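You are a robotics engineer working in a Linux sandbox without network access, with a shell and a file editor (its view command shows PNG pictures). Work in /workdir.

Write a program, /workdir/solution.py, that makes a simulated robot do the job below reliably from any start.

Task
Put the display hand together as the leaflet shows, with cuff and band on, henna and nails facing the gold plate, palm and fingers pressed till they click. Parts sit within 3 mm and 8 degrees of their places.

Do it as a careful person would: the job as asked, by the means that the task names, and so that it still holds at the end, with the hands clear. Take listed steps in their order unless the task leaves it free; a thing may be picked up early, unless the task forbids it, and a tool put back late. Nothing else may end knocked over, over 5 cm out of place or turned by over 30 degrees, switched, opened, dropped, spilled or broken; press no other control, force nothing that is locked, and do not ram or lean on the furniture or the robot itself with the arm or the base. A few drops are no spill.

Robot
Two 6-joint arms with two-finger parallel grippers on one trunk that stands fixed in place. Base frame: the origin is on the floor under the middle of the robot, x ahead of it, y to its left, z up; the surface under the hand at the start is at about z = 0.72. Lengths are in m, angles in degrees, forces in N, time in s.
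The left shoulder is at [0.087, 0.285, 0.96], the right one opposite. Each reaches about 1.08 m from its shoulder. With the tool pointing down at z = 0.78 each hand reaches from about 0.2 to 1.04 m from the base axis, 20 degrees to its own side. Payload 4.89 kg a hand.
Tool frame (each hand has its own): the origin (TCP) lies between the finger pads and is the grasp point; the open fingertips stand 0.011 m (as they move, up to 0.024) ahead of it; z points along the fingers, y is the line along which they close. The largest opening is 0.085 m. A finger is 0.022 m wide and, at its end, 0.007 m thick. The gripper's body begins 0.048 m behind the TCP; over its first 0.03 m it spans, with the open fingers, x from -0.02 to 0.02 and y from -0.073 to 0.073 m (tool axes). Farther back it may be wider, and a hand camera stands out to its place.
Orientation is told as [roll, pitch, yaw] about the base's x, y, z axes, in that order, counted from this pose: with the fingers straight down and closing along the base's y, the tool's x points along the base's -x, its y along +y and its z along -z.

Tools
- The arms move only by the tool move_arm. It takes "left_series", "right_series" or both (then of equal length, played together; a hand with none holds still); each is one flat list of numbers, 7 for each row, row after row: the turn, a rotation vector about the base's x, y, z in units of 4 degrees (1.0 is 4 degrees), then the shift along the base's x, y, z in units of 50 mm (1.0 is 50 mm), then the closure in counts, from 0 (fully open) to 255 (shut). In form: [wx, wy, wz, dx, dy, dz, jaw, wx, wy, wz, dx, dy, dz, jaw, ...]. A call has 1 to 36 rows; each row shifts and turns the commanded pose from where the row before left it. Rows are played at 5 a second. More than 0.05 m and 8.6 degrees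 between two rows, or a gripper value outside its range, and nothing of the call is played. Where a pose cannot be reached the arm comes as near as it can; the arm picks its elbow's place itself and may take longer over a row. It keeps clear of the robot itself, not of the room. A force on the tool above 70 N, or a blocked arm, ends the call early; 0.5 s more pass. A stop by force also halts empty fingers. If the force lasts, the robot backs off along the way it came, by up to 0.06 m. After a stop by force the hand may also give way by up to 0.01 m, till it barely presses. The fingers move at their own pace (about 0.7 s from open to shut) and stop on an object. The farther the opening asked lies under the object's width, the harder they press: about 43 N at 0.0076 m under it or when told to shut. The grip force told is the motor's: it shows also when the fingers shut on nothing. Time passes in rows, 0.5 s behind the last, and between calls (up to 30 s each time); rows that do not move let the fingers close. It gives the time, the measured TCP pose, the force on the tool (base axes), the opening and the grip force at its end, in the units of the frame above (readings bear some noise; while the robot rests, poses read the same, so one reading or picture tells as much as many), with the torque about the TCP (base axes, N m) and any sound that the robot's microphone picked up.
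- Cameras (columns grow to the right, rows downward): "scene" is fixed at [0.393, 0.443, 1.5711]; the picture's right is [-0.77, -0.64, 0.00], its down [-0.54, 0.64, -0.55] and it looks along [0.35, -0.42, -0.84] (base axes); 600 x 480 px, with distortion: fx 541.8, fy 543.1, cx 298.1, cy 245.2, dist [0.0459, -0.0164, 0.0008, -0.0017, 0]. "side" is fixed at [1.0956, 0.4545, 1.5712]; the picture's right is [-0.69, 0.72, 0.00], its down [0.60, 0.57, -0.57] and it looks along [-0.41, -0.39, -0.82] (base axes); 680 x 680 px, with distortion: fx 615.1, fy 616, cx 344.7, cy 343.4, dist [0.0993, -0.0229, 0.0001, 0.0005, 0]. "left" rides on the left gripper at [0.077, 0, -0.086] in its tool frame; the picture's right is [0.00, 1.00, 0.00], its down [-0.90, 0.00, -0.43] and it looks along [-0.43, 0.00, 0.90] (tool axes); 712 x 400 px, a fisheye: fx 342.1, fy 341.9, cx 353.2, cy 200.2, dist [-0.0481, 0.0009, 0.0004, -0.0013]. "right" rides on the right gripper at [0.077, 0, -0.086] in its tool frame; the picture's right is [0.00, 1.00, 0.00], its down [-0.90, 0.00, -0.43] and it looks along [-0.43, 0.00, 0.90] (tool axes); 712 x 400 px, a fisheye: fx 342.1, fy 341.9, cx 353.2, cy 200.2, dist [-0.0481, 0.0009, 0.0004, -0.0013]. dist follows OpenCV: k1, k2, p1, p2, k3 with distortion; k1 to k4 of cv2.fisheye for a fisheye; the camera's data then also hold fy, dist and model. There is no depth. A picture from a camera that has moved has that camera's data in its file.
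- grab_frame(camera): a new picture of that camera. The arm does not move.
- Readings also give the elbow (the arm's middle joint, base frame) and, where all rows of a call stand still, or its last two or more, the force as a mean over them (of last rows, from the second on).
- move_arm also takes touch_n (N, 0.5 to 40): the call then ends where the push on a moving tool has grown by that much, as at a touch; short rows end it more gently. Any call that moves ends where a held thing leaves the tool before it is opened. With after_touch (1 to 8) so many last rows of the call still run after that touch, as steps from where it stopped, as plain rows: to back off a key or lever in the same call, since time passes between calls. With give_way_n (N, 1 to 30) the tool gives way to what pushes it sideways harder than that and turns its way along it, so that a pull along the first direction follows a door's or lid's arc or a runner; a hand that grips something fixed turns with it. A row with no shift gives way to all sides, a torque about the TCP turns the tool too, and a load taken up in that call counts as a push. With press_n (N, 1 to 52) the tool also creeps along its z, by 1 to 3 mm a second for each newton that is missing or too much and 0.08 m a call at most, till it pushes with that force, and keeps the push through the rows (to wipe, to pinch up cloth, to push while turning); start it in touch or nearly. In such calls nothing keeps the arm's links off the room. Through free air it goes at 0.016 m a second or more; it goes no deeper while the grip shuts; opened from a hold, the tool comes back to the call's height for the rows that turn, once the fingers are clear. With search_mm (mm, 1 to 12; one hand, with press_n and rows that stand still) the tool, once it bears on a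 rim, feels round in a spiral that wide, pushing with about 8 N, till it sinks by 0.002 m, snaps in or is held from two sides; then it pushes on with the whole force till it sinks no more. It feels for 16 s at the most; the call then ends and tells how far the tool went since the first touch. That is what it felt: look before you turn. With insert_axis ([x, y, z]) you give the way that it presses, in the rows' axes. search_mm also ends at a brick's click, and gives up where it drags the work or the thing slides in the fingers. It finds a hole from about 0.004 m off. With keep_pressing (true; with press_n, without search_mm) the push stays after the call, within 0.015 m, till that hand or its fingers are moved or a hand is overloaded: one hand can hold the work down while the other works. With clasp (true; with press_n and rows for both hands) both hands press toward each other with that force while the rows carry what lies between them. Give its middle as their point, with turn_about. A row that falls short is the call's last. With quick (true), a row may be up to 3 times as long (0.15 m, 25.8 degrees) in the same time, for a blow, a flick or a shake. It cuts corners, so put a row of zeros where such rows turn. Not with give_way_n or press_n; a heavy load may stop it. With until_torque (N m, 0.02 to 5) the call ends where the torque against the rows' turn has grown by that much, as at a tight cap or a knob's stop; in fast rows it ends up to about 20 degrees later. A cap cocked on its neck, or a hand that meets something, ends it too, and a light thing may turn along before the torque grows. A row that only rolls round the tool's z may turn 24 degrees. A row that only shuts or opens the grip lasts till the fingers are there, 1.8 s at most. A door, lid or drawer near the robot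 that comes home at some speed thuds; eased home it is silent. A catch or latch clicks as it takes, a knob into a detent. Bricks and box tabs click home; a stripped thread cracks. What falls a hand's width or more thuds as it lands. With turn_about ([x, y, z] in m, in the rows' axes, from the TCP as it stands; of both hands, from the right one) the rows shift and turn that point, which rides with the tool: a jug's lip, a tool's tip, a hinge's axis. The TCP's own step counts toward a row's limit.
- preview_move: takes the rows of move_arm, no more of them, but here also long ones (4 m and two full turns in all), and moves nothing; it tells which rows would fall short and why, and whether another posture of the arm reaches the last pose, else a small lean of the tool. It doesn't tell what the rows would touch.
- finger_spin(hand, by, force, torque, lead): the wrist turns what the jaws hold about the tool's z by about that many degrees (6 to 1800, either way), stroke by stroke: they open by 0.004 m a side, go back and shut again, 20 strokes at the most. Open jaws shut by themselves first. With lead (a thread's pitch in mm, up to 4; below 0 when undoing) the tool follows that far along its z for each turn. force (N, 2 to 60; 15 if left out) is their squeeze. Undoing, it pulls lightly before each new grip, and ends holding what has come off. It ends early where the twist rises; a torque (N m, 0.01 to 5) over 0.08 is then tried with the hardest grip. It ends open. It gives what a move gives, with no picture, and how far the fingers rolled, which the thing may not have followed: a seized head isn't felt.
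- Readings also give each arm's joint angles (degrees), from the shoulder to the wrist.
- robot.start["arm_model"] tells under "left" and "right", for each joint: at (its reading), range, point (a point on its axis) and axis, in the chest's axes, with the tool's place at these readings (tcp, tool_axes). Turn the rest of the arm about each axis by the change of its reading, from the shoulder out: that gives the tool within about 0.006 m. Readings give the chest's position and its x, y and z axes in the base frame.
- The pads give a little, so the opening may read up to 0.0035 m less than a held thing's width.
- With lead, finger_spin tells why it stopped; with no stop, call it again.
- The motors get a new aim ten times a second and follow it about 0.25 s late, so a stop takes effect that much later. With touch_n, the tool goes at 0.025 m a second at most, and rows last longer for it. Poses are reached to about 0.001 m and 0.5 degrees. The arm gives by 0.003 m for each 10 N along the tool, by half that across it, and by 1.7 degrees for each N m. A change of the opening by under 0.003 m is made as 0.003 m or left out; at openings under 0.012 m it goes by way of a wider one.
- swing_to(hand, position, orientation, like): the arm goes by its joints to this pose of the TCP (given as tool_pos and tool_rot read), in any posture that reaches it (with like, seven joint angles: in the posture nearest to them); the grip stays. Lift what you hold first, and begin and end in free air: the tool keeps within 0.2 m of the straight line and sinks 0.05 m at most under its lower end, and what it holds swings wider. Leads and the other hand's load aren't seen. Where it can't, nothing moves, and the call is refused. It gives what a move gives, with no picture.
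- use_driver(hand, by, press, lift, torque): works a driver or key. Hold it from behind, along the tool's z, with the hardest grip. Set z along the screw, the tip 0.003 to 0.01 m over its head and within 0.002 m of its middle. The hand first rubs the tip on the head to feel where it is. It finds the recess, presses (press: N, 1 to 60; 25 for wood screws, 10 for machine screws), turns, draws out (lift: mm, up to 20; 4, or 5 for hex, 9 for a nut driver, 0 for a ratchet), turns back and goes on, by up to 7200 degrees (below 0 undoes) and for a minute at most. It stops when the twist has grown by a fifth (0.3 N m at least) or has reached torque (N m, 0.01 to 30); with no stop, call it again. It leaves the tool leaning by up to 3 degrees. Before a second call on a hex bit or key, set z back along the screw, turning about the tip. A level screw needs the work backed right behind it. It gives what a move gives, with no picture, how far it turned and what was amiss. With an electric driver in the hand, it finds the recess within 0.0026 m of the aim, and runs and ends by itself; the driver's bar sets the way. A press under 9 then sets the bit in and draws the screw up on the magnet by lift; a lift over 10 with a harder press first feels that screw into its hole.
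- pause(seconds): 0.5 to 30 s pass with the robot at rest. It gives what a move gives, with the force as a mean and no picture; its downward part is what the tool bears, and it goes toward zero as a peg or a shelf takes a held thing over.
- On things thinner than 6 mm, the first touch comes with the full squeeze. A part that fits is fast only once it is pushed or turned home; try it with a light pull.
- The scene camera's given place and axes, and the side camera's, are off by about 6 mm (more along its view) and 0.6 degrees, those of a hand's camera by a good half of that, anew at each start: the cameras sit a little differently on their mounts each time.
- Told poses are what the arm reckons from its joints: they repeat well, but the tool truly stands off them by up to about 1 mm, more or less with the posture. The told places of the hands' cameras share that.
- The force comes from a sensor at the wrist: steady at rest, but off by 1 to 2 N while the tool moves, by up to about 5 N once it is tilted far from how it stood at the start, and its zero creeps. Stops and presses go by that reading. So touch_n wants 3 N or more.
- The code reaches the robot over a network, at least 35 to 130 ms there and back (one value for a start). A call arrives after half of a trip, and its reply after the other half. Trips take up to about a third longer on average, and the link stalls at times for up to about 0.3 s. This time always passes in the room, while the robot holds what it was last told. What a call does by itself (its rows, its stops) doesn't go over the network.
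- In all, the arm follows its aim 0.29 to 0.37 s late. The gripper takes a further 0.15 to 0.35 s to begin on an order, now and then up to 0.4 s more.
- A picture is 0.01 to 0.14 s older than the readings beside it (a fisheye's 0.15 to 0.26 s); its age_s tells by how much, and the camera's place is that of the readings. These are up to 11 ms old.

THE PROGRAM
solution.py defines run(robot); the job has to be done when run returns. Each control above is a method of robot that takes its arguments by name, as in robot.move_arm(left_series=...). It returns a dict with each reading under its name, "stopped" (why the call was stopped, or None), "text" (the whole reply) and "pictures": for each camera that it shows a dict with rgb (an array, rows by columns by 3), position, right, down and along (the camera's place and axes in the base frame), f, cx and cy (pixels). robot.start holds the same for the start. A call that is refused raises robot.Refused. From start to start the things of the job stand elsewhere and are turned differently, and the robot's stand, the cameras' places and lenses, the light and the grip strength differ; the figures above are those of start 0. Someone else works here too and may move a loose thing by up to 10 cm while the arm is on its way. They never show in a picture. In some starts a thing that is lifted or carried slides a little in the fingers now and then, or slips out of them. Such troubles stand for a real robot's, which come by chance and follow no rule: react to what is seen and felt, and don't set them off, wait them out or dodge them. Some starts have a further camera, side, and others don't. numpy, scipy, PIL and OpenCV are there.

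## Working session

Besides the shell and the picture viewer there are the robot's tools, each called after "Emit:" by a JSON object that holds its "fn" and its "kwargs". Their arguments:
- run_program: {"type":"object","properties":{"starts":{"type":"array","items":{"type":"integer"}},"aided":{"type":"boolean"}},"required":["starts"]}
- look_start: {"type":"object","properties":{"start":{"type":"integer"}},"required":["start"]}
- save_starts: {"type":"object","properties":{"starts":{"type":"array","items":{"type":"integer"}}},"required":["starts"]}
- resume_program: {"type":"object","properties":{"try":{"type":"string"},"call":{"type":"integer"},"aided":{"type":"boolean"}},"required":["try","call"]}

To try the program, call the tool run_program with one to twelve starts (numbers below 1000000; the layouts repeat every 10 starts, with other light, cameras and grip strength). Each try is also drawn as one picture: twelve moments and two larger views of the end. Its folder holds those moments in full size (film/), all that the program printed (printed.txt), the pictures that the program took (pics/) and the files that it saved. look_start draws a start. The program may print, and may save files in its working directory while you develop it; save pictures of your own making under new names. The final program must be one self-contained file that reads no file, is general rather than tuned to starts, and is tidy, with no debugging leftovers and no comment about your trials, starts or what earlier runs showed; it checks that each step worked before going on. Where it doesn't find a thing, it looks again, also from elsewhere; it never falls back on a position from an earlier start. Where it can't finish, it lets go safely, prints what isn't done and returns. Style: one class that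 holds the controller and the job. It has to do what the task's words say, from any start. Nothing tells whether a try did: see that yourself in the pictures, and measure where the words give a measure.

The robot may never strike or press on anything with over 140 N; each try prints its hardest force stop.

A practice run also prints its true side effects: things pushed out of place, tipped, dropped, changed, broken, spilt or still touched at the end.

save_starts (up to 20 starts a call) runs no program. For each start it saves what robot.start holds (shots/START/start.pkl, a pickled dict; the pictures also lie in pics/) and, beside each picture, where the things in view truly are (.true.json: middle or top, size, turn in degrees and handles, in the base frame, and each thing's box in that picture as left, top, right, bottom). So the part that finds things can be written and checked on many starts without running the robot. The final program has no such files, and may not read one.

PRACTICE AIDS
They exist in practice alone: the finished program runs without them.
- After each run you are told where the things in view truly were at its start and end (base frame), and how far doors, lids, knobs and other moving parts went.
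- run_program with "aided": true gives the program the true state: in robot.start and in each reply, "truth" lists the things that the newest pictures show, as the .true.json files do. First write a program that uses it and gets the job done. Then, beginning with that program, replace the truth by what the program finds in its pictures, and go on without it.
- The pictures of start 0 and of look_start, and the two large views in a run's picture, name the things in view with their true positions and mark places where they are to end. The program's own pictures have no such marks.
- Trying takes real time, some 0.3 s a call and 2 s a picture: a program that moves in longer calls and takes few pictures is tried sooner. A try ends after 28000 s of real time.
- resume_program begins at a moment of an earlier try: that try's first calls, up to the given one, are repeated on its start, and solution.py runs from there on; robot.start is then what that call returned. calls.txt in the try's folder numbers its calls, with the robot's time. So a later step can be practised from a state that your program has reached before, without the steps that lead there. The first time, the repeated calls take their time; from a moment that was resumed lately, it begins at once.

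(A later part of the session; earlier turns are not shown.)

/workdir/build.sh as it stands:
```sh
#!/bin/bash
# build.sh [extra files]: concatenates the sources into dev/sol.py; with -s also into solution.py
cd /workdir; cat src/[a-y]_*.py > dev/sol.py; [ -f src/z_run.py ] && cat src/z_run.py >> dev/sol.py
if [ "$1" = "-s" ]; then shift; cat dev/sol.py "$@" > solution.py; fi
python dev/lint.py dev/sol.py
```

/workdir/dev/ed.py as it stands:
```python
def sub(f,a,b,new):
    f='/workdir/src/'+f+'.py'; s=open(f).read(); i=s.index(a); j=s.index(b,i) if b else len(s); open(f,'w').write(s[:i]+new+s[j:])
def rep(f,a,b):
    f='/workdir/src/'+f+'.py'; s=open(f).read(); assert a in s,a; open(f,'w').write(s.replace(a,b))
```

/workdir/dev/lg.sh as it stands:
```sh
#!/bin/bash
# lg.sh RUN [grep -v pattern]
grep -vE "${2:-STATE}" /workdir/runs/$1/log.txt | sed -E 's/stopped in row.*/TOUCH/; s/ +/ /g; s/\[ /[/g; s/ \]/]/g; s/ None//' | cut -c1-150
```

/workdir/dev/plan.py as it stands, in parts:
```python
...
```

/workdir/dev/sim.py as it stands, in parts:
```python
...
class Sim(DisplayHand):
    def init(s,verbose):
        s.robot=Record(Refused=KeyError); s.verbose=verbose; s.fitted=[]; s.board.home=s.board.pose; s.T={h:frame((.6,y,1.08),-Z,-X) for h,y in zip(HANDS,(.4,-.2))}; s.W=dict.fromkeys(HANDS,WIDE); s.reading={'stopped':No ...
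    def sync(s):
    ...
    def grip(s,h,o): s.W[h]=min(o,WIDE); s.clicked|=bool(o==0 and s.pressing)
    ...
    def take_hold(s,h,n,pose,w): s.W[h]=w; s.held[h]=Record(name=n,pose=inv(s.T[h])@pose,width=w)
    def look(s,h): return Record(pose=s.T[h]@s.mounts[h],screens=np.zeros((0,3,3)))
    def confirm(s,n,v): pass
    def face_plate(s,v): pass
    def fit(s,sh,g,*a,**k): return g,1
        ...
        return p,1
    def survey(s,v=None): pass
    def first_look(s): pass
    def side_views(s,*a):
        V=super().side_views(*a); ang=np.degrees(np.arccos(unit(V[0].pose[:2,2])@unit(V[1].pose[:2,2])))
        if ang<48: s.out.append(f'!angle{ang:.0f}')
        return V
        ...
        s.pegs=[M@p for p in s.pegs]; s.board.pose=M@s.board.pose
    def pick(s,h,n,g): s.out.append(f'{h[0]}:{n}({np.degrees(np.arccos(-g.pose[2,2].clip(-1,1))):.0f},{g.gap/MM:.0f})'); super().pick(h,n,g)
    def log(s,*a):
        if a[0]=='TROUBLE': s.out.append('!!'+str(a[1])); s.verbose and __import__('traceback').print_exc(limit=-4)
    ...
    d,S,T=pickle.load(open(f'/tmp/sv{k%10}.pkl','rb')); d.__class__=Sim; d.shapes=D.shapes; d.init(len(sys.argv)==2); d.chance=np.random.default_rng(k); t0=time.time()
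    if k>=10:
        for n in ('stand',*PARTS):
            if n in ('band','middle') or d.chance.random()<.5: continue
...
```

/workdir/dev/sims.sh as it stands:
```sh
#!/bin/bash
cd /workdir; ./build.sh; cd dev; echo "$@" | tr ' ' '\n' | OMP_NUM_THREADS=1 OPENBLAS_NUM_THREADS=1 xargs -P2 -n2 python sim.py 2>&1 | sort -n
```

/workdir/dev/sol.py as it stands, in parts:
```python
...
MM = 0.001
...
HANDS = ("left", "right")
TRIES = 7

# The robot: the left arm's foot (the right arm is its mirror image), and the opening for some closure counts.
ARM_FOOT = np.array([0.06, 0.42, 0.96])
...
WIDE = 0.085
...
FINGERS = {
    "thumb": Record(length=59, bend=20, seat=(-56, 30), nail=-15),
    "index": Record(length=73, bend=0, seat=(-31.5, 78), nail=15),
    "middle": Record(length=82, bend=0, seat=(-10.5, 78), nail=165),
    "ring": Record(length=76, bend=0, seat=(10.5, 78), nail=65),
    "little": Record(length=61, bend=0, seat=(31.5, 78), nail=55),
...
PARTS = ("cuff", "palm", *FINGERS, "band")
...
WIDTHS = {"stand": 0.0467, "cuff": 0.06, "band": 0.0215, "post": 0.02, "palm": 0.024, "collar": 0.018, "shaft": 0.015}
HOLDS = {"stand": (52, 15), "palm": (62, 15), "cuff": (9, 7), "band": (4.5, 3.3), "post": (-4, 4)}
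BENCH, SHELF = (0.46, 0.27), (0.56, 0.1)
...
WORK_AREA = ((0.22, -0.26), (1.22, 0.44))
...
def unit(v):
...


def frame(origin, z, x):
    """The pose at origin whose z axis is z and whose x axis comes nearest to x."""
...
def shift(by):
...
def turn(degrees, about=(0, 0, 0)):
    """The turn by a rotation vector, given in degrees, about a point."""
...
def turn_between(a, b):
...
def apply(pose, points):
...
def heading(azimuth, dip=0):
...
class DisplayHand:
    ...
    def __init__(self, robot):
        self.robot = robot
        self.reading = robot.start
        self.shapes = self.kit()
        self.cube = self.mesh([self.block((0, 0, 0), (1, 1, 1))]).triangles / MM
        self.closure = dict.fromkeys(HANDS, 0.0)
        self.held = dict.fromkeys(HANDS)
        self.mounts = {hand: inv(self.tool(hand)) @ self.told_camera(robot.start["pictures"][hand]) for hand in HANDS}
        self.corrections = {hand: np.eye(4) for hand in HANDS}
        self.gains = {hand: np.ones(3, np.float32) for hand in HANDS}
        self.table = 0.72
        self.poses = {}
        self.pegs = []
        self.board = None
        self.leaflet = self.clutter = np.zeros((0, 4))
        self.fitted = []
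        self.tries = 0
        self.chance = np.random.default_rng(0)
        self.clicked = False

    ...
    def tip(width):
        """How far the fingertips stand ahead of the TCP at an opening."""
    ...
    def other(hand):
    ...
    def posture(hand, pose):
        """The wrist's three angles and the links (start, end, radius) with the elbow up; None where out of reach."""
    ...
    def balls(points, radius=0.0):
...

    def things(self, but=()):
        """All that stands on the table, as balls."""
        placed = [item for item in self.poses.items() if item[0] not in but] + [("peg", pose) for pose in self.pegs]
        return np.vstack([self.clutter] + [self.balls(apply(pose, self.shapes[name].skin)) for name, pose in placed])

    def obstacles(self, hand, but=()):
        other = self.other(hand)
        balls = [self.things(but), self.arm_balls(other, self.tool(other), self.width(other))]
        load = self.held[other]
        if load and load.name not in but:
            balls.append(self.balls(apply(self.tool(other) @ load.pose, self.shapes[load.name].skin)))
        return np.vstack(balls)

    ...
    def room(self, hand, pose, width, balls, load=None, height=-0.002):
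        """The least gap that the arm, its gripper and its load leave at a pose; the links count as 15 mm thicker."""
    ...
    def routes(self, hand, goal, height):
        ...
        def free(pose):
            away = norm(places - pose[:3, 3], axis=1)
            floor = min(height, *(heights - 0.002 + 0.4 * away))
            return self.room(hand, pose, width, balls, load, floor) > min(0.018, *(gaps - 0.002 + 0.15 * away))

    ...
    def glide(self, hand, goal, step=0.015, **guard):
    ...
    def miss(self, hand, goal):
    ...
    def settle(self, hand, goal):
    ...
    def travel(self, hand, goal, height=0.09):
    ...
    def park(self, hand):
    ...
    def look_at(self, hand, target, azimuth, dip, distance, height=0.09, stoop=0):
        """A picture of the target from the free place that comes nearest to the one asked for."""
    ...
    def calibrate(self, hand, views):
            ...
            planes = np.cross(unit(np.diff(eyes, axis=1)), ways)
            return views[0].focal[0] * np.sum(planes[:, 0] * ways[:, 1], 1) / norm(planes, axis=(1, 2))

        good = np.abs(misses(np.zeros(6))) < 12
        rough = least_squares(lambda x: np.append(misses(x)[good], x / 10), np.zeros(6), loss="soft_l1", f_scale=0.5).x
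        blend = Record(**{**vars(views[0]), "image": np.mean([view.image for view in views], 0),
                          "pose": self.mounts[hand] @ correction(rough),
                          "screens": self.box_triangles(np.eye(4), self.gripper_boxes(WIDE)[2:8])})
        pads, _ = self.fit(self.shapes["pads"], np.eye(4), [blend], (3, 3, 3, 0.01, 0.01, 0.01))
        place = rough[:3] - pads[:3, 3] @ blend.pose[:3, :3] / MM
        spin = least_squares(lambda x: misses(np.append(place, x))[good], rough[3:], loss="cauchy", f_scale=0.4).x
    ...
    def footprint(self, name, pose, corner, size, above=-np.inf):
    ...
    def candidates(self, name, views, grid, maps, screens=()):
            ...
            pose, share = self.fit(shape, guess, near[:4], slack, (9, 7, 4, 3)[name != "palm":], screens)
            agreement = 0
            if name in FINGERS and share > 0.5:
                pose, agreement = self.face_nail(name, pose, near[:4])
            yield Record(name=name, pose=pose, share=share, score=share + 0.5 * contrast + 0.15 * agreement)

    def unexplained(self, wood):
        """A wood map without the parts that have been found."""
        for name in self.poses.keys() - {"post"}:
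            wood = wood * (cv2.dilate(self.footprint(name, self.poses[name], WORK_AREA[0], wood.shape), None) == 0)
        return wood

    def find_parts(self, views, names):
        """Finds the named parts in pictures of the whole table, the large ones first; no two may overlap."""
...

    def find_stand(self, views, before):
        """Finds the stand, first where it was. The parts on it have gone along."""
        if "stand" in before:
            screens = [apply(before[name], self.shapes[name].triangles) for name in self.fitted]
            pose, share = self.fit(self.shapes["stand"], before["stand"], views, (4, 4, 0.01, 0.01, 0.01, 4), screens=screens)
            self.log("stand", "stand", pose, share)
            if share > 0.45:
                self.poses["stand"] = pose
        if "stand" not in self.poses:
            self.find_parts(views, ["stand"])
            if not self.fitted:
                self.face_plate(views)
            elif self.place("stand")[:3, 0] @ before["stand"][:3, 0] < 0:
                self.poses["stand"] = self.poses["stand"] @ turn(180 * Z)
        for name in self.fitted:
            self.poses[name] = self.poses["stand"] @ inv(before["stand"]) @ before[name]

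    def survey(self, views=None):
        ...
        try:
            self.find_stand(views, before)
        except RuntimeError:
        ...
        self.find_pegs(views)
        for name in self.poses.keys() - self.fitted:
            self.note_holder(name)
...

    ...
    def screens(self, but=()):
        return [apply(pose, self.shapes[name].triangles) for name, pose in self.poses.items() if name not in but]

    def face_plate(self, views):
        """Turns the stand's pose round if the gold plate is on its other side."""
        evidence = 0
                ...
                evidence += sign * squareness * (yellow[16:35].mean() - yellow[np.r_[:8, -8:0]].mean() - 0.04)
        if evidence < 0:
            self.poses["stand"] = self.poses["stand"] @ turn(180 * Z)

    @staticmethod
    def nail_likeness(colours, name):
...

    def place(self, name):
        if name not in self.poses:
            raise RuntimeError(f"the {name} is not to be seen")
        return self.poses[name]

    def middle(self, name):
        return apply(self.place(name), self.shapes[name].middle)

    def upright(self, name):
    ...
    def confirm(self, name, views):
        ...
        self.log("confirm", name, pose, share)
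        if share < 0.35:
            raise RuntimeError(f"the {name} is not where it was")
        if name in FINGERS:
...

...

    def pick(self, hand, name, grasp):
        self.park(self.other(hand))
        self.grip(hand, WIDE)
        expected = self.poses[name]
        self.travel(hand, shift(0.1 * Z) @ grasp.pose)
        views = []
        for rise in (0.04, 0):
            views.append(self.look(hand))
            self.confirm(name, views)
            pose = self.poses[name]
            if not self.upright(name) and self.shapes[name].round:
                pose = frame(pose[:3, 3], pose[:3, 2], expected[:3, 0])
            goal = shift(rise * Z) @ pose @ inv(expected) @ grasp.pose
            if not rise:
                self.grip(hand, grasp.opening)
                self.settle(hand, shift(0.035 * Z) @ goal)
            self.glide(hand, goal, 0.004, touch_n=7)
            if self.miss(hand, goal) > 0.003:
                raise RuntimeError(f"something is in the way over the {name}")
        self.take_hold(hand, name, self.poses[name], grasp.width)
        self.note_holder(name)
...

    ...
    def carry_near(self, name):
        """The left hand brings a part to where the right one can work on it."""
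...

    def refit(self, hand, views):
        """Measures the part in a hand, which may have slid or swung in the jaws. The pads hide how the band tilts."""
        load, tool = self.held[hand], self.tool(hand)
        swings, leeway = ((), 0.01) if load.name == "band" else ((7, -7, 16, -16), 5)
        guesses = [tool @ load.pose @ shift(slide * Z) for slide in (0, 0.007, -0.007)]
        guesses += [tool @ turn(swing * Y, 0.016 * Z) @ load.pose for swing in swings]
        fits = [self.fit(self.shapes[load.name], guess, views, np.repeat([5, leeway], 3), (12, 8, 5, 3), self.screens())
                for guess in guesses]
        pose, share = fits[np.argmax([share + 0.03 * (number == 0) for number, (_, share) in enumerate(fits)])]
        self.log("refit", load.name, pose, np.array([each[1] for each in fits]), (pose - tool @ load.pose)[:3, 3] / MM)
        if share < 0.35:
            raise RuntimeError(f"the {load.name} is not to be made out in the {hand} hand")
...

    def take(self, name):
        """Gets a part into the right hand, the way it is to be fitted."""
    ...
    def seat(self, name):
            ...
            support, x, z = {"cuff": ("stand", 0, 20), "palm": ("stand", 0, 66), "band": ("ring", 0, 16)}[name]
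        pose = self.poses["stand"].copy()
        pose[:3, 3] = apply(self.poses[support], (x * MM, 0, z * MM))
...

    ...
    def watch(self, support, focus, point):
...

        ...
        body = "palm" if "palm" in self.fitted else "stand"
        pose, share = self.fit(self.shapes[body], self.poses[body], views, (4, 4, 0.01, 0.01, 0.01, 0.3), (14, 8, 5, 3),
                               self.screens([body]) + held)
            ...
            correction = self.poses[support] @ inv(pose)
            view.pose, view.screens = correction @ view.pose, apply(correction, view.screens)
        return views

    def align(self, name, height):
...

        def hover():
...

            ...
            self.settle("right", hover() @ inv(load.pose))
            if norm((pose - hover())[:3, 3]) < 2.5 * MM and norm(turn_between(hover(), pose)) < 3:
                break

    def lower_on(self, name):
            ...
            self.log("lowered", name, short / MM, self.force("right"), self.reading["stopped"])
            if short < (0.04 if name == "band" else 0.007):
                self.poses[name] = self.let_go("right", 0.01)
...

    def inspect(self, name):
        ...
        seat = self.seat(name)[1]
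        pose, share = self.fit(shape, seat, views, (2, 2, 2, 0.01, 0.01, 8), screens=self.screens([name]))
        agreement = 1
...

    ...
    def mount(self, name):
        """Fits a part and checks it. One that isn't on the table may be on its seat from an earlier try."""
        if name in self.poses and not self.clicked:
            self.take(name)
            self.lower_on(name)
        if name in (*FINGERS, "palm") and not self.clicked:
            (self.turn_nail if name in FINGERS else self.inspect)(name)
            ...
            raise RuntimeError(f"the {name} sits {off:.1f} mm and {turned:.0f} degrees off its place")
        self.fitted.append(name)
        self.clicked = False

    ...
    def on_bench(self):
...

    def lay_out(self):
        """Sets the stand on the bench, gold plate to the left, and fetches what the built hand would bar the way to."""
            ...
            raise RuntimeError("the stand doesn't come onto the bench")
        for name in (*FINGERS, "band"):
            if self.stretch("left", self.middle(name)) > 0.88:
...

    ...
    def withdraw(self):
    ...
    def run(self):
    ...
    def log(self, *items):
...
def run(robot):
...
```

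View /workdir/w/a.png

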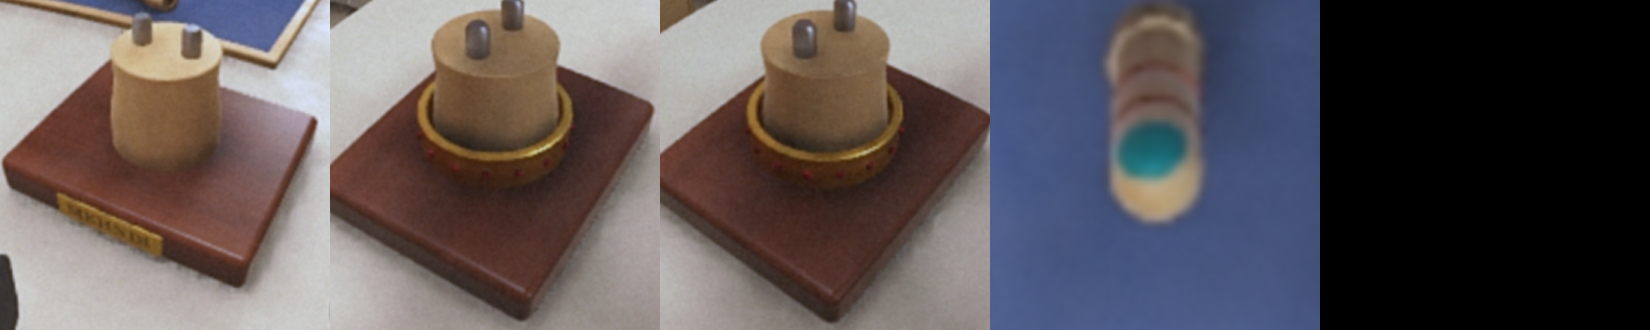

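```bash
cd /workdir && cat > dev/sm.py <<'E'
"""Short digest of the logs of a run."""
import sys,glob,re
for d in sorted(glob.glob(f'/workdir/runs/{sys.argv[1]}*')):
    out=[]; lo={}
    for l in open(d+'/log.txt'):
        w=re.sub(r'[\[\]]',' ',l).split(); k=w[2]
        if k=='STEP': out.append(f"\n  {w[0]} {w[3].strip(chr(39)+'(),')}@{float(w[4]):.0f}:" if len(sys.argv)>2 else f"|{w[0]} {w[3].strip(chr(39)+'(),')[:4]}")
        elif k=='TROUBLE': out.append(f"<{w[0]} {w[1]} {' '.join(w[3:])[:46]}>")
        elif k=='align': out.append('a')
        elif k=='lowered': out.append(f'L{float(w[4]):.0f}')
        elif k=='seated' and w[3] not in('cuff','band'): out.append(f's{float(w[-1]):.0f}')
        elif k=='set_down': out.append(f'set-{w[3][:2]}{float(w[-1]):.0f}')
        elif k in('drag','pulled'): out.append(k)
        if k in('confirm','stand'): lo[k]=min(lo.get(k,1),float(w[-1]))
        if k=='watch': lo[k]=min(lo.get(k,1),float(w[-4]))
        if k=='seated': lo[k]=min(lo.get(k,1),float(w[-8]))
    s=' '.join(out); s=re.sub(r'(<\d+ f\d+ ([^>]*)>)( <\d+ f\d+ \2>)+',r'\1*',s)
    print(d.split('/')[-1],s.replace('a a','aa').replace('a a','aa'),' '.join(f'{k}{v:.2f}' for k,v in lo.items()))
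E
python dev/sm.py 022; grep -h -E "nail thumb|seated thumb" runs/022_start2[0-4]/log.txt | sed -E 's/ +/ /g' | cut -c1-110
```

```text
022_start20 |1 firs |63 lay_ set-in-0 set-st-0 set-ba-0 |136 cuff set-cu-0 a L3 |214 palm a L10 a L4 s1 s1 |330 thum aaaa L4 s3 s2 s5 |480 inde aa L2 s-15 s-2 s-2 |606 midd <614 f107 something is in the way over the middle> <616 f107 no clear way for the right arm>* |624 with <624 f107 no clear way for the right arm>* confirm0.56 watch0.46 seated0.58
022_start21 |1 firs |64 lay_ set-st0 set-ba-0 |117 cuff set-cu-0 a L2 |193 palm a L4 s-0 s-0 |286 thum a L3 s-11 s-0 s1 |404 inde aa L3 s2 s2 |512 midd <520 f84 something is in the way over the middle> <522 f84 no clear way for the right arm>* |530 with <530 f84 no clear way for the right arm>* confirm0.59 watch0.48 seated0.59
022_start22 |1 firs |63 lay_ set-st1 set-ba-0 |115 cuff set-cu1 a L4 |191 palm a L4 s-0 s0 |280 thum a L4 s11 s2 s2 |396 inde aa L4 s-2 s-1 |503 midd <511 f84 something is in the way over the middle> <513 f84 no clear way for the right arm>* |521 with <521 f84 no clear way for the right arm>* confirm0.59 watch0.47 seated0.61
022_start23 |1 firs |64 lay_ set-st0 set-ba0 |117 cuff set-cu0 a L3 |193 palm drag aa L3 s0 s-0 |340 thum aaaa L4 s-8 s-1 s-1 |493 inde a L3 s-0 s-0 |590 midd <598 f97 something is in the way over the middle> <600 f97 no clear way for the right arm>* |608 with <608 f97 no clear way for the right arm>* confirm0.58 watch0.48 seated0.60 stand0.69
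022_start24 |1 firs |63 lay_ set-st6 set-ba-0 |116 cuff set-cu0 a L3 |195 palm drag a L11 a L4 s-0 s-0 |354 thum aaa L4 s6 s2 s2 |493 inde a L4 s-8 s-0 s-0 |609 midd a L4 s2 s2 |679 ring a L11 a L4 s-6 s0 s0 |817 litt a L3 s-4 s-0 s-0 |933 band aa L40 a L55 aaaa L1 |1074 with confirm0.60 watch0.48 seated0.49 stand0.75
022_start25 |1 firs |63 lay_ set-in1 set-st1 set-ba-0 |137 cuff set-cu-0 aa L2 |226 palm pulled drag drag a L4 s-1 s-1 |446 thum a L3 s3 s2 s2 |564 inde a L4 s-8 s-2 s-2 |679 midd <687 f94 something is in the way over the middle> <689 f94 no clear way for the right arm>* |697 with <697 f94 no clear way for the right arm>* confirm0.58 watch0.48 seated0.61 stand0.63
022_start26 |1 firs |63 lay_ set-in2 set-st0 <130 f13 the ring slipped out of the left hand> set-ba1 |200 cuff <218 f22 the cuff slipped out of the left hand> a L4 |310 palm drag drag drag a L10 a L4 s-1 s-1 |552 thum aaa L3 s8 s2 s2 |690 inde <708 f90 the index slipped out of the left hand>* a L4 s-7 s2 s0 |913 midd a L3 s2 s2 |983 ring a L3 s-5 s0 s0 |1094 litt set-li-0 <1136 f158 the little slipped out of the left hand> a L2 s-4 s2 s2 |1281 band aa L1 |1344 with confirm0.64 stand0.72 watch0.50 seated0.53
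022_start27 |1 firs |64 lay_ set-st0 set-ba0 |117 cuff set-cu-0 a L3 |193 palm drag a L3 s0 s0 |330 thum a L3 s2 s1 |425 inde set-in0 <467 f65 the index slipped out of the left hand> a L3 s-5 s2 s2 |615 midd <623 f88 something is in the way over the middle> <625 f88 no clear way for the right arm>* |633 with <633 f88 no clear way for the right arm>* confirm0.56 watch0.41 seated0.60 stand0.69
022_start28 |1 firs |64 lay_ set-in2 set-st1 set-ba-0 |138 cuff set-cu-0 <180 f19 the cuff slipped out of the right hand>* a L3 |331 palm drag <383 f39 the palm is not where it was> drag a L12 a L3 s-0 s-1 |576 thum aaa L2 s3 s1 s2 |718 inde a L4 s-6 s1 s2 |835 midd a L3 s0 s1 |905 ring a L4 s3 s0 s2 |1020 litt a L3 s-3 s-0 s0 |1131 band a L1 |1182 with confirm0.02 stand0.69 watch0.42 seated0.51
022_start29 |1 firs |64 lay_ set-st0 set-ba0 |116 cuff set-cu-1 <170 f17 the stand is not where it was> set-cu0 aa L2 |281 palm drag drag drag a L4 s1 s0 |502 thum aa L3 s-15 <604 f70 no place for the left camera> <607 f70 no clear way for the left arm> s-8 <659 f75 no clear way for the right arm> s-8 <707 f80 no clear way for the right arm> s-8 <753 f85 no clear way for the right arm> s-7 <799 f90 no clear way for the right arm> s-8 <845 f95 no clear way for the right arm> |848 with confirm0.61 watch0.04 stand0.04 seated0.58
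357 f52 nail thumb 0.6725 -5.357
361 f53 nail thumb 0.8072 8.473
443 f73 seated thumb err[ 1.2 0.5 -1.2] yaw -176.3/-176 tilt 0.5/0 0.634 0.9641 [ 0.44 -0.16 0.81] [-0.51 -0.0
463 f77 seated thumb err[ 1. 0.6 -1.2] yaw -177.3/-177 tilt 0.5/0 0.6334 0.964 [ 0.21 -0.28 0.84] [-0.51 -0.02
479 f81 seated thumb err[ 1.2 0.7 -1.3] yaw -174.9/-176 tilt 0.0/0 0.6453 0.9651 [ 0.45 -0.22 -0.26] [-0. 0. 4
314 f45 nail thumb 0.7731 12.14
318 f46 nail thumb 0.7344 5.607
364 f54 seated thumb err[ 0.1 -0. -1.1] yaw 168.5/167 tilt 0.0/0 0.6647 0.9578 [ 0.56 -0.23 0.93] [ 0. -0. -11
384 f58 seated thumb err[-0.1 -0.3 -1.1] yaw 179.7/180 tilt 0.9/0 0.6517 0.9613 [ 0.39 -0.66 0.89] [-0.85 -0.0
403 f62 seated thumb err[-0.1 -1. -1.3] yaw -179.4/-180 tilt 0.3/0 0.687 0.9586 [ 0.31 -0.16 -0.31] [-0.34 -0.
308 f45 nail thumb 0.599 3.928
312 f46 nail thumb 0.8709 0.9485
357 f54 seated thumb err[ 1.6 0.6 -0.9] yaw -169.2/-170 tilt 0.3/0 0.6716 0.9706 [ 0.38 -0.79 0.86] [-0.34 -0.
377 f58 seated thumb err[ 2. 0.7 -0.9] yaw -178.3/-180 tilt 0.2/0 0.6759 0.9666 [0.38 0.02 0.87] [0.17 0. 1.66
395 f62 seated thumb err[ 1.8 0.7 -1.1] yaw -178.1/-180 tilt 0.2/0 0.6855 0.9663 [ 0.36 -0.2 -0.35] [0.17 0. 1
368 f50 nail thumb 0.4559 13.71
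372 f51 nail thumb 0.582 10.34
454 f71 seated thumb err[-0. -0.2 -0.7] yaw 171.4/170 tilt 0.2/0 0.683 0.9634 [ 0.42 -0.13 0.85] [-0.17 0.01 -
474 f75 seated thumb err[ 0.7 0.4 -0.8] yaw 179.3/179 tilt 0.0/0 0.6749 0.9737 [ 0.12 -0.21 0.73] [-0. 0. -0.5
492 f79 seated thumb err[-0.2 0.3 -1. ] yaw 178.5/179 tilt 0.3/0 0.7135 0.9357 [ 0.32 -0.36 -0.43] [-0.34 0. -
382 f50 nail thumb 0.6549 -3.607
386 f51 nail thumb 0.6799 1.917
456 f67 seated thumb err[ 1. 0.2 -1.4] yaw -170.5/-171 tilt 0.0/0 0.6852 0.9681 [ 0.4 -0. 0.84] [-0. -0. 6.28]
475 f71 seated thumb err[ 1.3 0. -1.3] yaw -175.0/-177 tilt 0.0/0 0.6612 0.9636 [ 0.6 -0.1 0.94] [-0. 0. 1.73]
492 f75 seated thumb err[ 1.1 0.6 -1.5] yaw -174.5/-176 tilt 0.3/0 0.7131 0.9471 [ 0.43 -0. -0.32] [0.34 0.02 
```

```bash
cd /workdir && dev/lg.sh 022_start24 'STATE|push|watch|found' | awk '$1>=933 || ($1>=700 && $1<=770) || ($1>=270 && $1<=330)' | cut -c1-150; dev/lg.sh 022_start28 'STATE|push|watch|found' | awk '($1>=500 && $1<=550)'; dev/lg.sh 022_start26 'STATE|push|watch|found' | awk '($1>=480 && $1<=525)'
```

```text
275 f30 hold palm 0.0239 [1.4 1.5 1.5]
293 f32 register stand [0.46 -0.75 -0.41] 0.5463
293 f33 register stand [-0.17 -0.32 -0.3] 0.474
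293 f34 refit palm err[-0.2 0.9 0.1] yaw -176.7/-177 tilt 0.9/0 [0.76 0.23 0.76 0.76 0.37 0.21 0.19] [-0.34 -0.54 -0.79]
293 f34 align palm [1.85 -1.5 -0.52] [-0.79 -0.5 0.16]
303 f34 lowered palm 10.67 [-0.7 -0.8 -0.3] TOUCH
316 f36 register stand [0.03 -0.17 -0.28] 0.4693
316 f37 register stand [0.33 -0.94 -0.57] 0.5508
316 f38 refit palm err[0.9 1. 0.3] yaw -177.0/-177 tilt 0.4/1 [0.76 0.31 0.25 0.76 0.43 0.2 0.17] [-0.15 0.38 0.37]
316 f38 align palm [0.31 0.65 -0.17] [0.4 0.02 -0.27]
326 f38 lowered palm 3.523 [0.5 -0.9 0.]
706 f115 refit ring err[-0.2 -0.5 0.8] yaw 150.1/134 tilt 37.5/38 [0.72 0.72 0.41 0.72 0.72 0.37 0.36] [-1.43 -0.2 1.3]
706 f115 nail ring 0.9441 -9.998
710 f116 nail ring 0.9447 -0.5
717 f116 hold ring 0.0148 [-0.5 -0.2 0.6]
736 f118 register palm [-0.02 -0.2 -0.42] 0.5764
736 f119 register palm [-0.03 0.33 0.02] 0.6022
736 f120 refit ring err[0.6 0.4 -0.8] yaw -177.5/-180 tilt 0.5/1 [0.78 0.5 0.46 0.78 0.78 0.17 0.21] [0.75 -0.08 -1.2]
736 f120 align ring [0.35 0.92 -1.09] [0.41 0.35 -0.33]
746 f120 lowered ring 11.11 [0.3 -0.4 -0.7] TOUCH
759 f122 register palm [0.02 0.22 0.06] 0.596
759 f123 register palm [-0.01 -0.27 -0.55] 0.6178
759 f124 refit ring err[1.1 0.9 -0.5] yaw -177.0/-179 tilt 1.4/1 [0.82 0.49 0.42 0.82 0.82 0.25 0.19] [-1.34 -0.03 0.14]
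759 f124 align ring [-1.88 1.03 -0.85] [-0.16 1.39 0.17]
769 f124 lowered ring 3.954 [0.1 -0.7 0.1]
933 f157 STEP ('band',) 1542 1585
940 f158 confirm band err[1.6 -0.3 -0.1] yaw -0.0/0 tilt 0.6/0 0.7006
943 f160 confirm band err[1.5 -0. -0.5] yaw -0.0/0 tilt 1.3/0 0.7979
950 f160 hold band 0.0211 [-0.5 0.2 -0.7]
965 f162 register ring [0.09 0.29 -0.22] 0.8093
965 f163 register ring [0.53 0.19 0.07] 0.6856
965 f164 refit band err[0.7 2.4 0.2] yaw -27.3/-27 tilt 0.4/1 [0.46 0.3 0.46] [0.22 2.29 0.27]
965 f164 align band [0.85 2.59 0.4] [-0.31 0.18 -0.03]
977 f166 register ring [0.7 0.14 -0.01] 0.7405
977 f167 register ring [0.1 0.13 -0.35] 0.8408
977 f168 refit band err[0.7 1.8 0.5] yaw -27.3/-27 tilt 0.3/0 [0.45 0.34 0.48] [-0.06 -0.52 -0.19]
977 f168 align band [0.01 0.05 -0.27] [0.31 -0.08 -0.06]
984 f168 lowered band 40.03 [0. 1.1 -0.7] TOUCH
997 f170 register ring [0.1 0.23 -0.3] 0.8133
997 f171 register ring [0.62 0.03 -0.15] 0.747
997 f172 refit band err[-0.1 3.3 0.8] yaw -27.3/-26 tilt 0.4/0 [0.52 0.35 0.53] [-0.41 1.63 0.66]
997 f172 align band [-0.72 1.61 0.98] [-0.18 -0.31 -0.14]
1003 f172 lowered band 55.2 [0.1 3.2 0.1] TOUCH
1016 f174 register ring [0.91 0.33 -0.21] 0.7004
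1016 f175 register ring [0.17 0.09 -0.33] 0.8034
1016 f176 refit band err[0.9 1.3 0.3] yaw -27.3/-18 tilt 0.3/1 [0.46 0.38 0.46] [0.99 -2.05 -0.65]
1016 f176 align band [1.24 -2.64 -0.47] [-0.19 -0.21 -0.2]
1028 f178 register ring [0.08 0.28 -0.37] 0.8183
1028 f179 register ring [0.66 0.15 0.03] 0.7326
1028 f180 refit band err[-0.3 3.6 1.2] yaw -27.2/-18 tilt 0.3/0 [0.53 0.33 0.53] [-0.92 2.52 0.57]
1028 f180 align band [-0.76 2.72 0.39] [-0.31 0.08 -0.06]
1040 f182 register ring [0.72 0.27 -0.09] 0.7259
1040 f183 register ring [-0. 0.13 -0.47] 0.82
1040 f184 refit band err[0.7 0.3 0.5] yaw -27.2/-18 tilt 0.3/1 [0.47 0.41 0.49] [0.82 -3.25 -0.52]
1040 f184 align band [0.04 -3.58 -0.32] [-0.08 -0.31 -0.07]
1052 f186 register ring [0.18 0.43 -0.55] 0.8107
1052 f187 register ring [0.66 0.11 0.17] 0.7603
1052 f188 refit band err[-0.1 0.7 0.2] yaw -27.2/-18 tilt 0.3/0 [0.41 0.35 0.45] [-0.17 -0.01 -0.14]
1052 f188 align band [-0.79 -0.05 -0.56] [-0.31 0.08 -0.12]
1063 f188 lowered band 0.6465 [0. -0.7 -0.2]
1073 f190 register ring [0.39 0.13 -0.34] 0.6555
1073 f191 register ring [0.46 0.31 -0.16] 0.7615
1073 f192 seated band err[0.3 -0.3 -0.5] yaw -176.7/-18 tilt 0.0/0 0.4872 1 [0.62 0.15 -0.32] [-0. 0. 0.]
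1074 f192 STEP withdraw 1732 1795
515 f48 register stand [0.39 -0.41 -0.26] 0.5501
515 f49 register stand [-0.42 -0.25 -0.18] 0.4371
515 f50 refit palm err[-0.2 1.7 -0.2] yaw -179.1/-179 tilt 0.8/1 [0.7 0.22 0.7 0.71 0.39 0.25 0.19] [0.58 1.41 -0.61]
515 f50 align palm [1.77 1.28 -0.83] [-0.14 -0.77 0.89]
525 f50 lowered palm 11.85 [0.5 -0.3 0.8] TOUCH
538 f52 register stand [-0.42 -0.41 -0.22] 0.4608
538 f53 register stand [0.35 -0.33 -0.27] 0.5597
538 f54 refit palm err[-0.2 1.3 -0.1] yaw 180.0/180 tilt 0.4/1 [0.74 0.4 0.29 0.73 0.58 0.25 0.16] [0. 0.14 -0.09]
538 f54 align palm [-0.34 0.23 0.47] [-0.02 0.37 -0.09]
548 f54 lowered palm 3.099 [0. 0. 0.3]
492 f44 register stand [-0.38 -0.23 -0.03] 0.5145
492 f45 register stand [0.48 -0.1 0.] 0.5664
492 f46 refit palm err[-0.3 0.8 0.] yaw -179.8/180 tilt 0.5/1 [0.75 0.24 0.75 0.75 0.36 0.19 0.18] [-1.29 1.3 -0.87]
492 f46 align palm [-1.79 0.88 -0.54] [-0.3 -0.4 0.13]
502 f46 lowered palm 9.88 [-0.1 -0.1 -0.3] TOUCH
515 f48 register stand [0.43 -0.12 -0.04] 0.6002
515 f49 register stand [-0.18 -0.37 -0.12] 0.5106
515 f50 refit palm err[-0.3 0.7 0.2] yaw -179.5/180 tilt 0.5/1 [0.73 0.61 0.24 0.73 0.64 0.15 0.24] [0.13 -0.34 0.37]
515 f50 align palm [0.3 -1.08 0.6] [-0.22 -0.48 0.32]
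525 f50 lowered palm 4.181 [-0.2 -2.2 0.3]
```

```bash
cd /workdir/dev && python - <<'E'
from ed import *
rep('b_init','self.fitted = []','self.fitted = {}')
rep('a_head','"stand": (52, 15)','"stand": (53, 13)')
sub('e_motion','    def things(','    def obstacles(','''    def placed(self, but=()):
        """The poses of the parts on the table and on the stand, by name."""
        riders = {name: self.poses["stand"] @ pose for name, pose in self.fitted.items() if "stand" in self.poses}
        return {name: pose for name, pose in {**self.poses, **riders}.items() if name not in but}

    def things(self, but=()):
        """All that stands on the table, as balls."""
        placed = [*self.placed([*but, *self.fitted] if "stand" in but else but).items()]
        placed += [("peg", pose) for pose in self.pegs]
        return np.vstack([self.clutter] + [self.balls(apply(pose, self.shapes[name].skin)) for name, pose in placed])

''')
rep('e_motion','''            floor = min(height,''','''            if gaps[0] <= -0.005 and not self.posture(hand, pose):
                return away[0] < 0.12
            floor = min(height,''')
sub('h_find','    def unexplained(','    def find_parts(','''    def unexplained(self, wood):
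        """A wood map without the parts that have been found."""
        for name, pose in self.placed(["post", *self.fitted]).items():
            wood = wood * (cv2.dilate(self.footprint(name, pose, WORK_AREA[0], wood.shape), None) == 0)
        return wood

''')
rep('h_find','if name in FINGERS and share > 0.5:','if name in FINGERS and share > 0.35:')
rep('h_find','''            yield Record(name=name, pose=pose, share=share, score=share + 0.5 * contrast + 0.15 * agreement)''','''                share += 0.15 * agreement
            yield Record(name=name, pose=pose, share=share, score=share + 0.5 * contrast)''')
rep('h_find','''            agreement = 0
            if name in FINGERS and share''','''            if name in FINGERS and share''')
sub('h_find','    def find_stand(','    def survey(','''    def find_stand(self, views, before):
        """Finds the stand, first where it was before; if it was moved, it is taken to be turned as little as can be."""
        if before is None:
            self.find_parts(views, ["stand"])
            return self.face_plate(views)
        self.poses["stand"] = before
        self.poses["stand"], share = self.fit(self.shapes["stand"], before, views, (4, 4, 0.01, 0.01, 0.01, 4),
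                                              screens=self.screens(["stand"]))
        self.log("stand", "stand", self.poses["stand"], share)
        if share < 0.45:
            del self.poses["stand"]
            self.find_parts(views, ["stand"])
            if self.place("stand")[:3, 0] @ before[:3, 0] < 0:
                self.poses["stand"] = self.poses["stand"] @ turn(180 * Z)

''')
rep('h_find','self.find_stand(views, before)','self.find_stand(views, before.get("stand"))')
rep('h_find','for name in self.poses.keys() - self.fitted:','for name in list(self.poses):')
rep('h_find','for name, pose in self.poses.items() if name not in but]','for name, pose in self.placed(but).items()]')
rep('h_find','''"""Turns the stand's pose round if the gold plate is on its other side."""''','''"""Turns the stand's pose round if the gold plate is on its other side. Tells whether the views show that."""''')
rep('h_find','''        if evidence < 0:
            self.poses["stand"] = self.poses["stand"] @ turn(180 * Z)
''','''        if evidence < 0:
            self.poses["stand"] = self.poses["stand"] @ turn(180 * Z)
        return abs(evidence) > 0.01
''')
sub('i_handle','    def place(','    def middle(','''    def place(self, name):
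        if name not in self.placed():
            raise RuntimeError(f"the {name} is not to be seen")
        return self.placed()[name]

''')
sub('i_handle','    def pick(','        self.take_hold(hand, name, self.poses[name], grasp.width)','''    def pick(self, hand, name, grasp):
        """Comes down over a part, measuring it twice on the way, grips it and lifts it."""
        self.park(self.other(hand))
        self.grip(hand, grasp.opening)
        expected, goal, views = self.poses[name], grasp.pose, []
        for rise in (0.1, 0.04):
            self.travel(hand, shift(rise * Z) @ goal)
            views.append(self.look(hand))
            self.confirm(name, views)
            pose = self.poses[name]
            if self.shapes[name].round and not (self.upright(name) and grasp.direct):
                pose = frame(pose[:3, 3], pose[:3, 2], expected[:3, 0])
            goal = pose @ inv(expected) @ grasp.pose
        self.settle(hand, shift(0.035 * Z) @ goal)
        self.glide(hand, goal, 0.004, touch_n=7)
        if self.miss(hand, goal) > 0.003:
            raise RuntimeError(f"something is in the way over the {name}")
''')
sub('i_handle','    def refit(','        pose, share = fits','''    def refit(self, hand, views):
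        """Measures the part in a hand, which may have slid or swung in the jaws."""
        load, tool = self.held[hand], self.tool(hand)
        swings, slack = (7, -7, 16, -16), (5,) * 6
        if load.name == "band":
            # The pads hide most of the band, but they also keep it level and midway between them.
            swings, slack, load.pose[1, 3] = (), (2, FIXED, 2, FIXED, FIXED, FIXED), 0
        guesses = [tool @ load.pose @ shift(slide * Z) for slide in (0, 0.007, -0.007)]
        guesses += [tool @ turn(swing * Y, 0.016 * Z) @ load.pose for swing in swings]
        fits = [self.fit(self.shapes[load.name], guess, views, slack, (12, 8, 5, 3), self.screens()) for guess in guesses]
''')
rep('i_handle','''        if share < 0.35:
            raise RuntimeError(f"the {load.name} is not to be made''','''        if share < 0.3:
            raise RuntimeError(f"the {load.name} is not to be made''')
rep('a_head','TRIES = 7\n','TRIES = 7\nFIXED = 0.01  # the slack of a measure that a fit is not to change\n')
import re,glob
for f in glob.glob('/workdir/src/[ghk]_*.py'):
    s=open(f).read(); s=s.replace('0.01, 0.01, 0.01','FIXED, FIXED, FIXED').replace('(2, 2, 2, 0.01, 0.01, 8)','(2, 2, 2, FIXED, FIXED, 8)'); open(f,'w').write(s)
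sub('k_job','        pose = self.poses["stand"].copy()','    def side_views(','''        return support, frame(apply(self.place(support), (x * MM, 0, z * MM)), Z, self.poses["stand"][:3, 0])

''')
sub('k_job','        pose, share = self.fit(self.shapes[body]','            view.pose, view.screens = correction','''        pose, share = self.fit(self.shapes[body], self.place(body), views, (4, 4, FIXED, FIXED, FIXED, 0.3),
                               (14, 8, 5, 3), self.screens([body]) + held)
        self.log("watch", body, pose, share, (pose - self.place(body))[:3, 3] / MM)
        if share < 0.3:
            raise RuntimeError(f"the {body} is not where it was")
        self.poses["stand"] = pose @ inv(self.place(body)) @ self.poses["stand"]
        for view in views:
            pose, share = self.fit(self.shapes[support], self.place(support), [view], (1, 1, 1, FIXED, FIXED, FIXED),
                                   (5, 3), self.screens([support]) + held, focus)
            self.log("register", support, (pose - self.place(support))[:3, 3] / MM, share)
            correction = self.place(support) @ inv(pose)
''')
rep('k_job','norm(turn_between(hover(), pose)) < 3:','norm(turn_between(hover(), pose)[:2]) < 3:')
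rep('k_job','(0.04 if name == "band"','(0.045 if name == "band"')
rep('k_job','        self.fitted.append(name)\n','        self.fitted[name] = inv(self.poses["stand"]) @ self.poses.pop(name)\n')
rep('k_job','''        if name in self.poses and not self.clicked:
            self.take(name)''','''        if name in self.poses and not self.clicked:
            if "palm" not in self.fitted and not self.on_bench():
                self.set_up_stand()
            self.take(name)''')
sub('k_job','    def lay_out(self):','        for name in (*FINGERS, "band"):','''    def set_up_stand(self):
        """Clears the bench and sets the stand on it, gold plate to the left."""
        for name in PARTS:
            if name not in self.fitted and norm(self.middle(name)[:2] - BENCH) < 0.14:
                self.carry_near(name)
        for _ in range(4):
            if not self.on_bench():
                self.carry_near("stand")
            views = [self.look_at("left", self.middle("stand") - 0.02 * Z, -90, 45, 0.22, 0.03, 5)]
            self.confirm("stand", views)
            if self.face_plate(views) and self.on_bench():
                return
        raise RuntimeError("the stand doesn't come onto the bench")

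    def lay_out(self):
        """Sets the stand up, and fetches what the built hand would bar the way to."""
        self.set_up_stand()
''')
s=open('sim.py').read()
s=s.replace("s.fitted=[]","s.fitted={}").replace("def face_plate(s,v): pass","def face_plate(s,v): return True")
s=s.replace("    def log(s,*a):","""    shove=None
    def mount(s,n):
        if s.shove and s.shove[0]==n: s.withdraw(); s.poses['stand']=shift(s.shove[1])@s.poses['stand']@turn(s.shove[2]*Z); s.out.append(f'SHOVE-{n}{(s.shove[1][:2]/MM).round()}{s.shove[2]:.0f}'); s.shove=None
        super().mount(n)
    def log(s,*a):""")
s=s.replace("    if k>=10:\n","    if k>=1000: d.shove=(PARTS[d.chance.integers(0,5)],.1*heading(d.chance.uniform(-25,205)),d.chance.uniform(-20,20))\n    elif k>=10:\n")
open('sim.py','w').write(s)
E
./sims.sh 1000 1001 1002 1003 1004 1006 1007 1008 1010 1011 1012 1013 1014 1016 1017 1018 | tail -16 | sed -E 's/ [lr]:[a-z]+\([0-9,]+\)//g'
```

```text
1000 8 14s 3258 @0.34,0.07 @0.46,0.29 @0.58,0.03 @0.70,0.09 SHOVE-palm[-40.  91.]-1 @0.46,0.29 @0.71,0.05
1001 8 10s 2923 @0.46,0.27 @0.58,0.03 @0.72,0.07 SHOVE-middle[ 93. -36.]-12
1002 3 6s 1792 @0.46,0.27 @0.70,0.09 @0.34,0.11 SHOVE-index[54. 84.]10 !!no clear way for the right arm @0.56,0.11 !!no clear way for the right arm @0.36,0.09
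1003 8 14s 3167 @0.46,0.27 @0.70,0.09 @0.34,0.11 SHOVE-palm[83. 56.]-0 @0.46,0.27 drag-palm[-104.   60.]lean35 @0.60,0.01
1004 8 17s 2935 @0.46,0.27 @0.56,0.05 @0.72,0.07 drag-palm[-92.  77.]lean35 SHOVE-index[100.   9.]-14
1006 7 28s 3204 @0.34,0.07 @0.46,0.27 @0.72,0.03 @0.58,0.05 @0.78,-0.03 drag-palm[-49.  -9.]lean50 drag-palm[-118.   21.]lean43 SHOVE-thumb[-39.  92.]-8 @0.73,0.04 !!no clear way for the left arm !nopost-right !nopost-right !!no clear way for the left arm !nopost-right !!no clear way for the left arm !nopost-right !!no clear way for the left arm
1007 8 14s 3169 @0.46,0.27 @0.70,0.07 SHOVE-cuff[-95.  30.]6 @0.46,0.27 @0.34,0.09 drag-palm[-41. 113.]lean35 @0.35,0.14
1008 8 11s 3140 @0.37,0.09 @0.46,0.27 @0.70,0.09 @0.76,0.01 SHOVE-palm[-95.  31.]-11 @0.46,0.27
1010 3 8s 1955 @0.34,0.07 @0.46,0.29 @0.58,0.03 @0.70,0.09 SHOVE-index[-14.  99.]17 !!no clear way for the right arm @0.70,0.09 !!no clear way for the right arm @0.56,0.13
1011 8 10s 2947 @0.46,0.27 @0.58,0.03 @0.72,0.07 SHOVE-palm[-25.  97.]-11 @0.46,0.27
1012 5 70s 2420 @0.46,0.27 @0.70,0.09 @0.34,0.11 SHOVE-index[-90.  43.]-10 !angle41 !!no place for the left camera @0.58,0.03 !!no place for the left camera @0.56,0.11
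1013 8 15s 3194 @0.46,0.27 @0.70,0.09 SHOVE-cuff[ 99. -12.]7 @0.46,0.27 @0.34,0.11 drag-palm[-104.   60.]lean35 @0.60,0.01
1014 2 10s 1615 @0.46,0.27 @0.56,0.05 @0.72,0.07 drag-palm[-92.  77.]lean35 SHOVE-thumb[-34.  94.]16 !!no clear way for the right arm @0.70,0.09 !!no clear way for the right arm @0.36,0.11
1016 3 12s 2181 @0.34,0.07 @0.46,0.27 @0.72,0.03 @0.58,0.05 @0.78,-0.03 drag-palm[-49.  -9.]lean50 drag-palm[-118.   21.]lean43 SHOVE-index[23. 97.]-6 !!no clear way for the right arm @0.56,0.11 !!no clear way for the right arm @0.36,0.09
1017 6 177s 3010 @0.46,0.27 @0.70,0.07 @0.34,0.09 drag-palm[-41. 113.]lean35 @0.35,0.14 SHOVE-middle[-96.  28.]19 !angle26 !angle26 !angle26 !angle26 !angle26 !angle26 !!no place for the left camera @0.58,0.03 !!no place for the left camera @0.56,0.11
1018 4 7s 2199 @0.37,0.09 @0.46,0.27 @0.70,0.09 @0.76,0.01 SHOVE-middle[18. 98.]15 !!no clear way for the right arm @0.56,0.11 !!no clear way for the right arm @0.36,0.09
```

```bash
cd /workdir/dev && python - <<'E'
from ed import *
rep('k_job','''            if "palm" not in self.fitted and not self.on_bench():
                self.set_up_stand()
''','''            if not self.on_bench():
                (self.push_back if "palm" in self.fitted else self.set_up_stand)()
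''')
rep('k_job','    def lay_out(self):','''    def push_back(self):
        """Pushes the stand, with all that is on it, back onto the bench: by its base, with the open fingers."""
        for axis in (1, 0, 1):
            stand = self.poses["stand"]
            way = stand[:3, axis] * [1, 1, 0] * (stand[:2, axis] @ (BENCH - stand[:2, 3]))
            side = apply(stand, -np.sign(way @ stand[:3, axis]) * self.shapes["stand"].high * np.eye(3)[axis])
            for hand, lean, roll in product(HANDS, (0.55, 0.3), (1, -1)) if norm(way) > 0.03 else ():
                touch = frame(side + 0.01 * (Z - unit(way)), lean * unit(way) - Z, roll * Z) @ shift(-self.tip(WIDE) * Z)
                start, end = shift(-0.015 * unit(way)) @ touch, shift(way) @ touch
                if min(self.room(hand, start, WIDE, self.things()), self.room(hand, end, WIDE, self.things(["stand"])),
                       self.room(hand, shift(0.025 * Z) @ touch, WIDE, self.things())) > 3 * MM:
                    self.park(self.other(hand))
                    self.grip(hand, WIDE)
                    self.travel(hand, start)
                    self.glide(hand, end, 0.005, touch_n=30)
                    self.poses["stand"] = shift((self.tool(hand) - touch)[:3, 3] * [1, 1, 0]) @ stand
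                    self.glide(hand, self.tool(hand) @ shift(-0.08 * Z))
                    break

    def lay_out(self):''')
E
./sims.sh 1002 1006 1010 1012 1014 1016 1017 1018 1001 1004 | tail -10 | sed -E 's/ [lr]:[a-z]+\([0-9,]+\)//g'
```

```text
1001 8 10s 2923 @0.46,0.27 @0.58,0.03 @0.72,0.07 SHOVE-middle[ 93. -36.]-12
1002 8 10s 2880 @0.46,0.27 @0.70,0.09 @0.34,0.11 SHOVE-index[54. 84.]10
1004 8 16s 3009 @0.46,0.27 @0.56,0.05 @0.72,0.07 drag-palm[-92.  77.]lean35 SHOVE-index[100.   9.]-14
1006 2 13s 1513 @0.34,0.07 @0.46,0.27 @0.72,0.03 @0.58,0.05 @0.78,-0.03 drag-palm[-49.  -9.]lean50 drag-palm[-118.   21.]lean43 SHOVE-thumb[-39.  92.]-8 !!no clear way for the right arm !!no clear way for the right arm
1010 8 13s 3115 @0.34,0.07 @0.46,0.29 @0.58,0.03 @0.70,0.09 SHOVE-index[-14.  99.]17 @0.71,0.05 !angle41 !angle41 !angle41 !angle41 !angle41 !angle41 !angle41
1012 3 12s 1377 @0.46,0.27 @0.70,0.09 @0.34,0.11 SHOVE-index[-90.  43.]-10 !!no clear way for the right arm !!no clear way for the right arm
1014 8 15s 3019 @0.46,0.27 @0.56,0.05 @0.72,0.07 drag-palm[-92.  77.]lean35 SHOVE-thumb[-34.  94.]16 !angle41 !angle41 !angle41 !angle41 !angle41 !angle41 !angle41 !angle41 !angle41 !angle41
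1016 8 16s 3394 @0.34,0.07 @0.46,0.27 @0.72,0.03 @0.58,0.05 @0.78,-0.03 drag-palm[-49.  -9.]lean50 drag-palm[-118.   21.]lean43 SHOVE-index[23. 97.]-6 @0.73,0.04
1017 4 18s 1885 @0.46,0.27 @0.70,0.07 @0.34,0.09 drag-palm[-41. 113.]lean35 @0.35,0.14 SHOVE-middle[-96.  28.]19 !!no clear way for the right arm !!no clear way for the right arm
1018 8 11s 3102 @0.37,0.09 @0.46,0.27 @0.70,0.09 @0.76,0.01 SHOVE-middle[18. 98.]15
```

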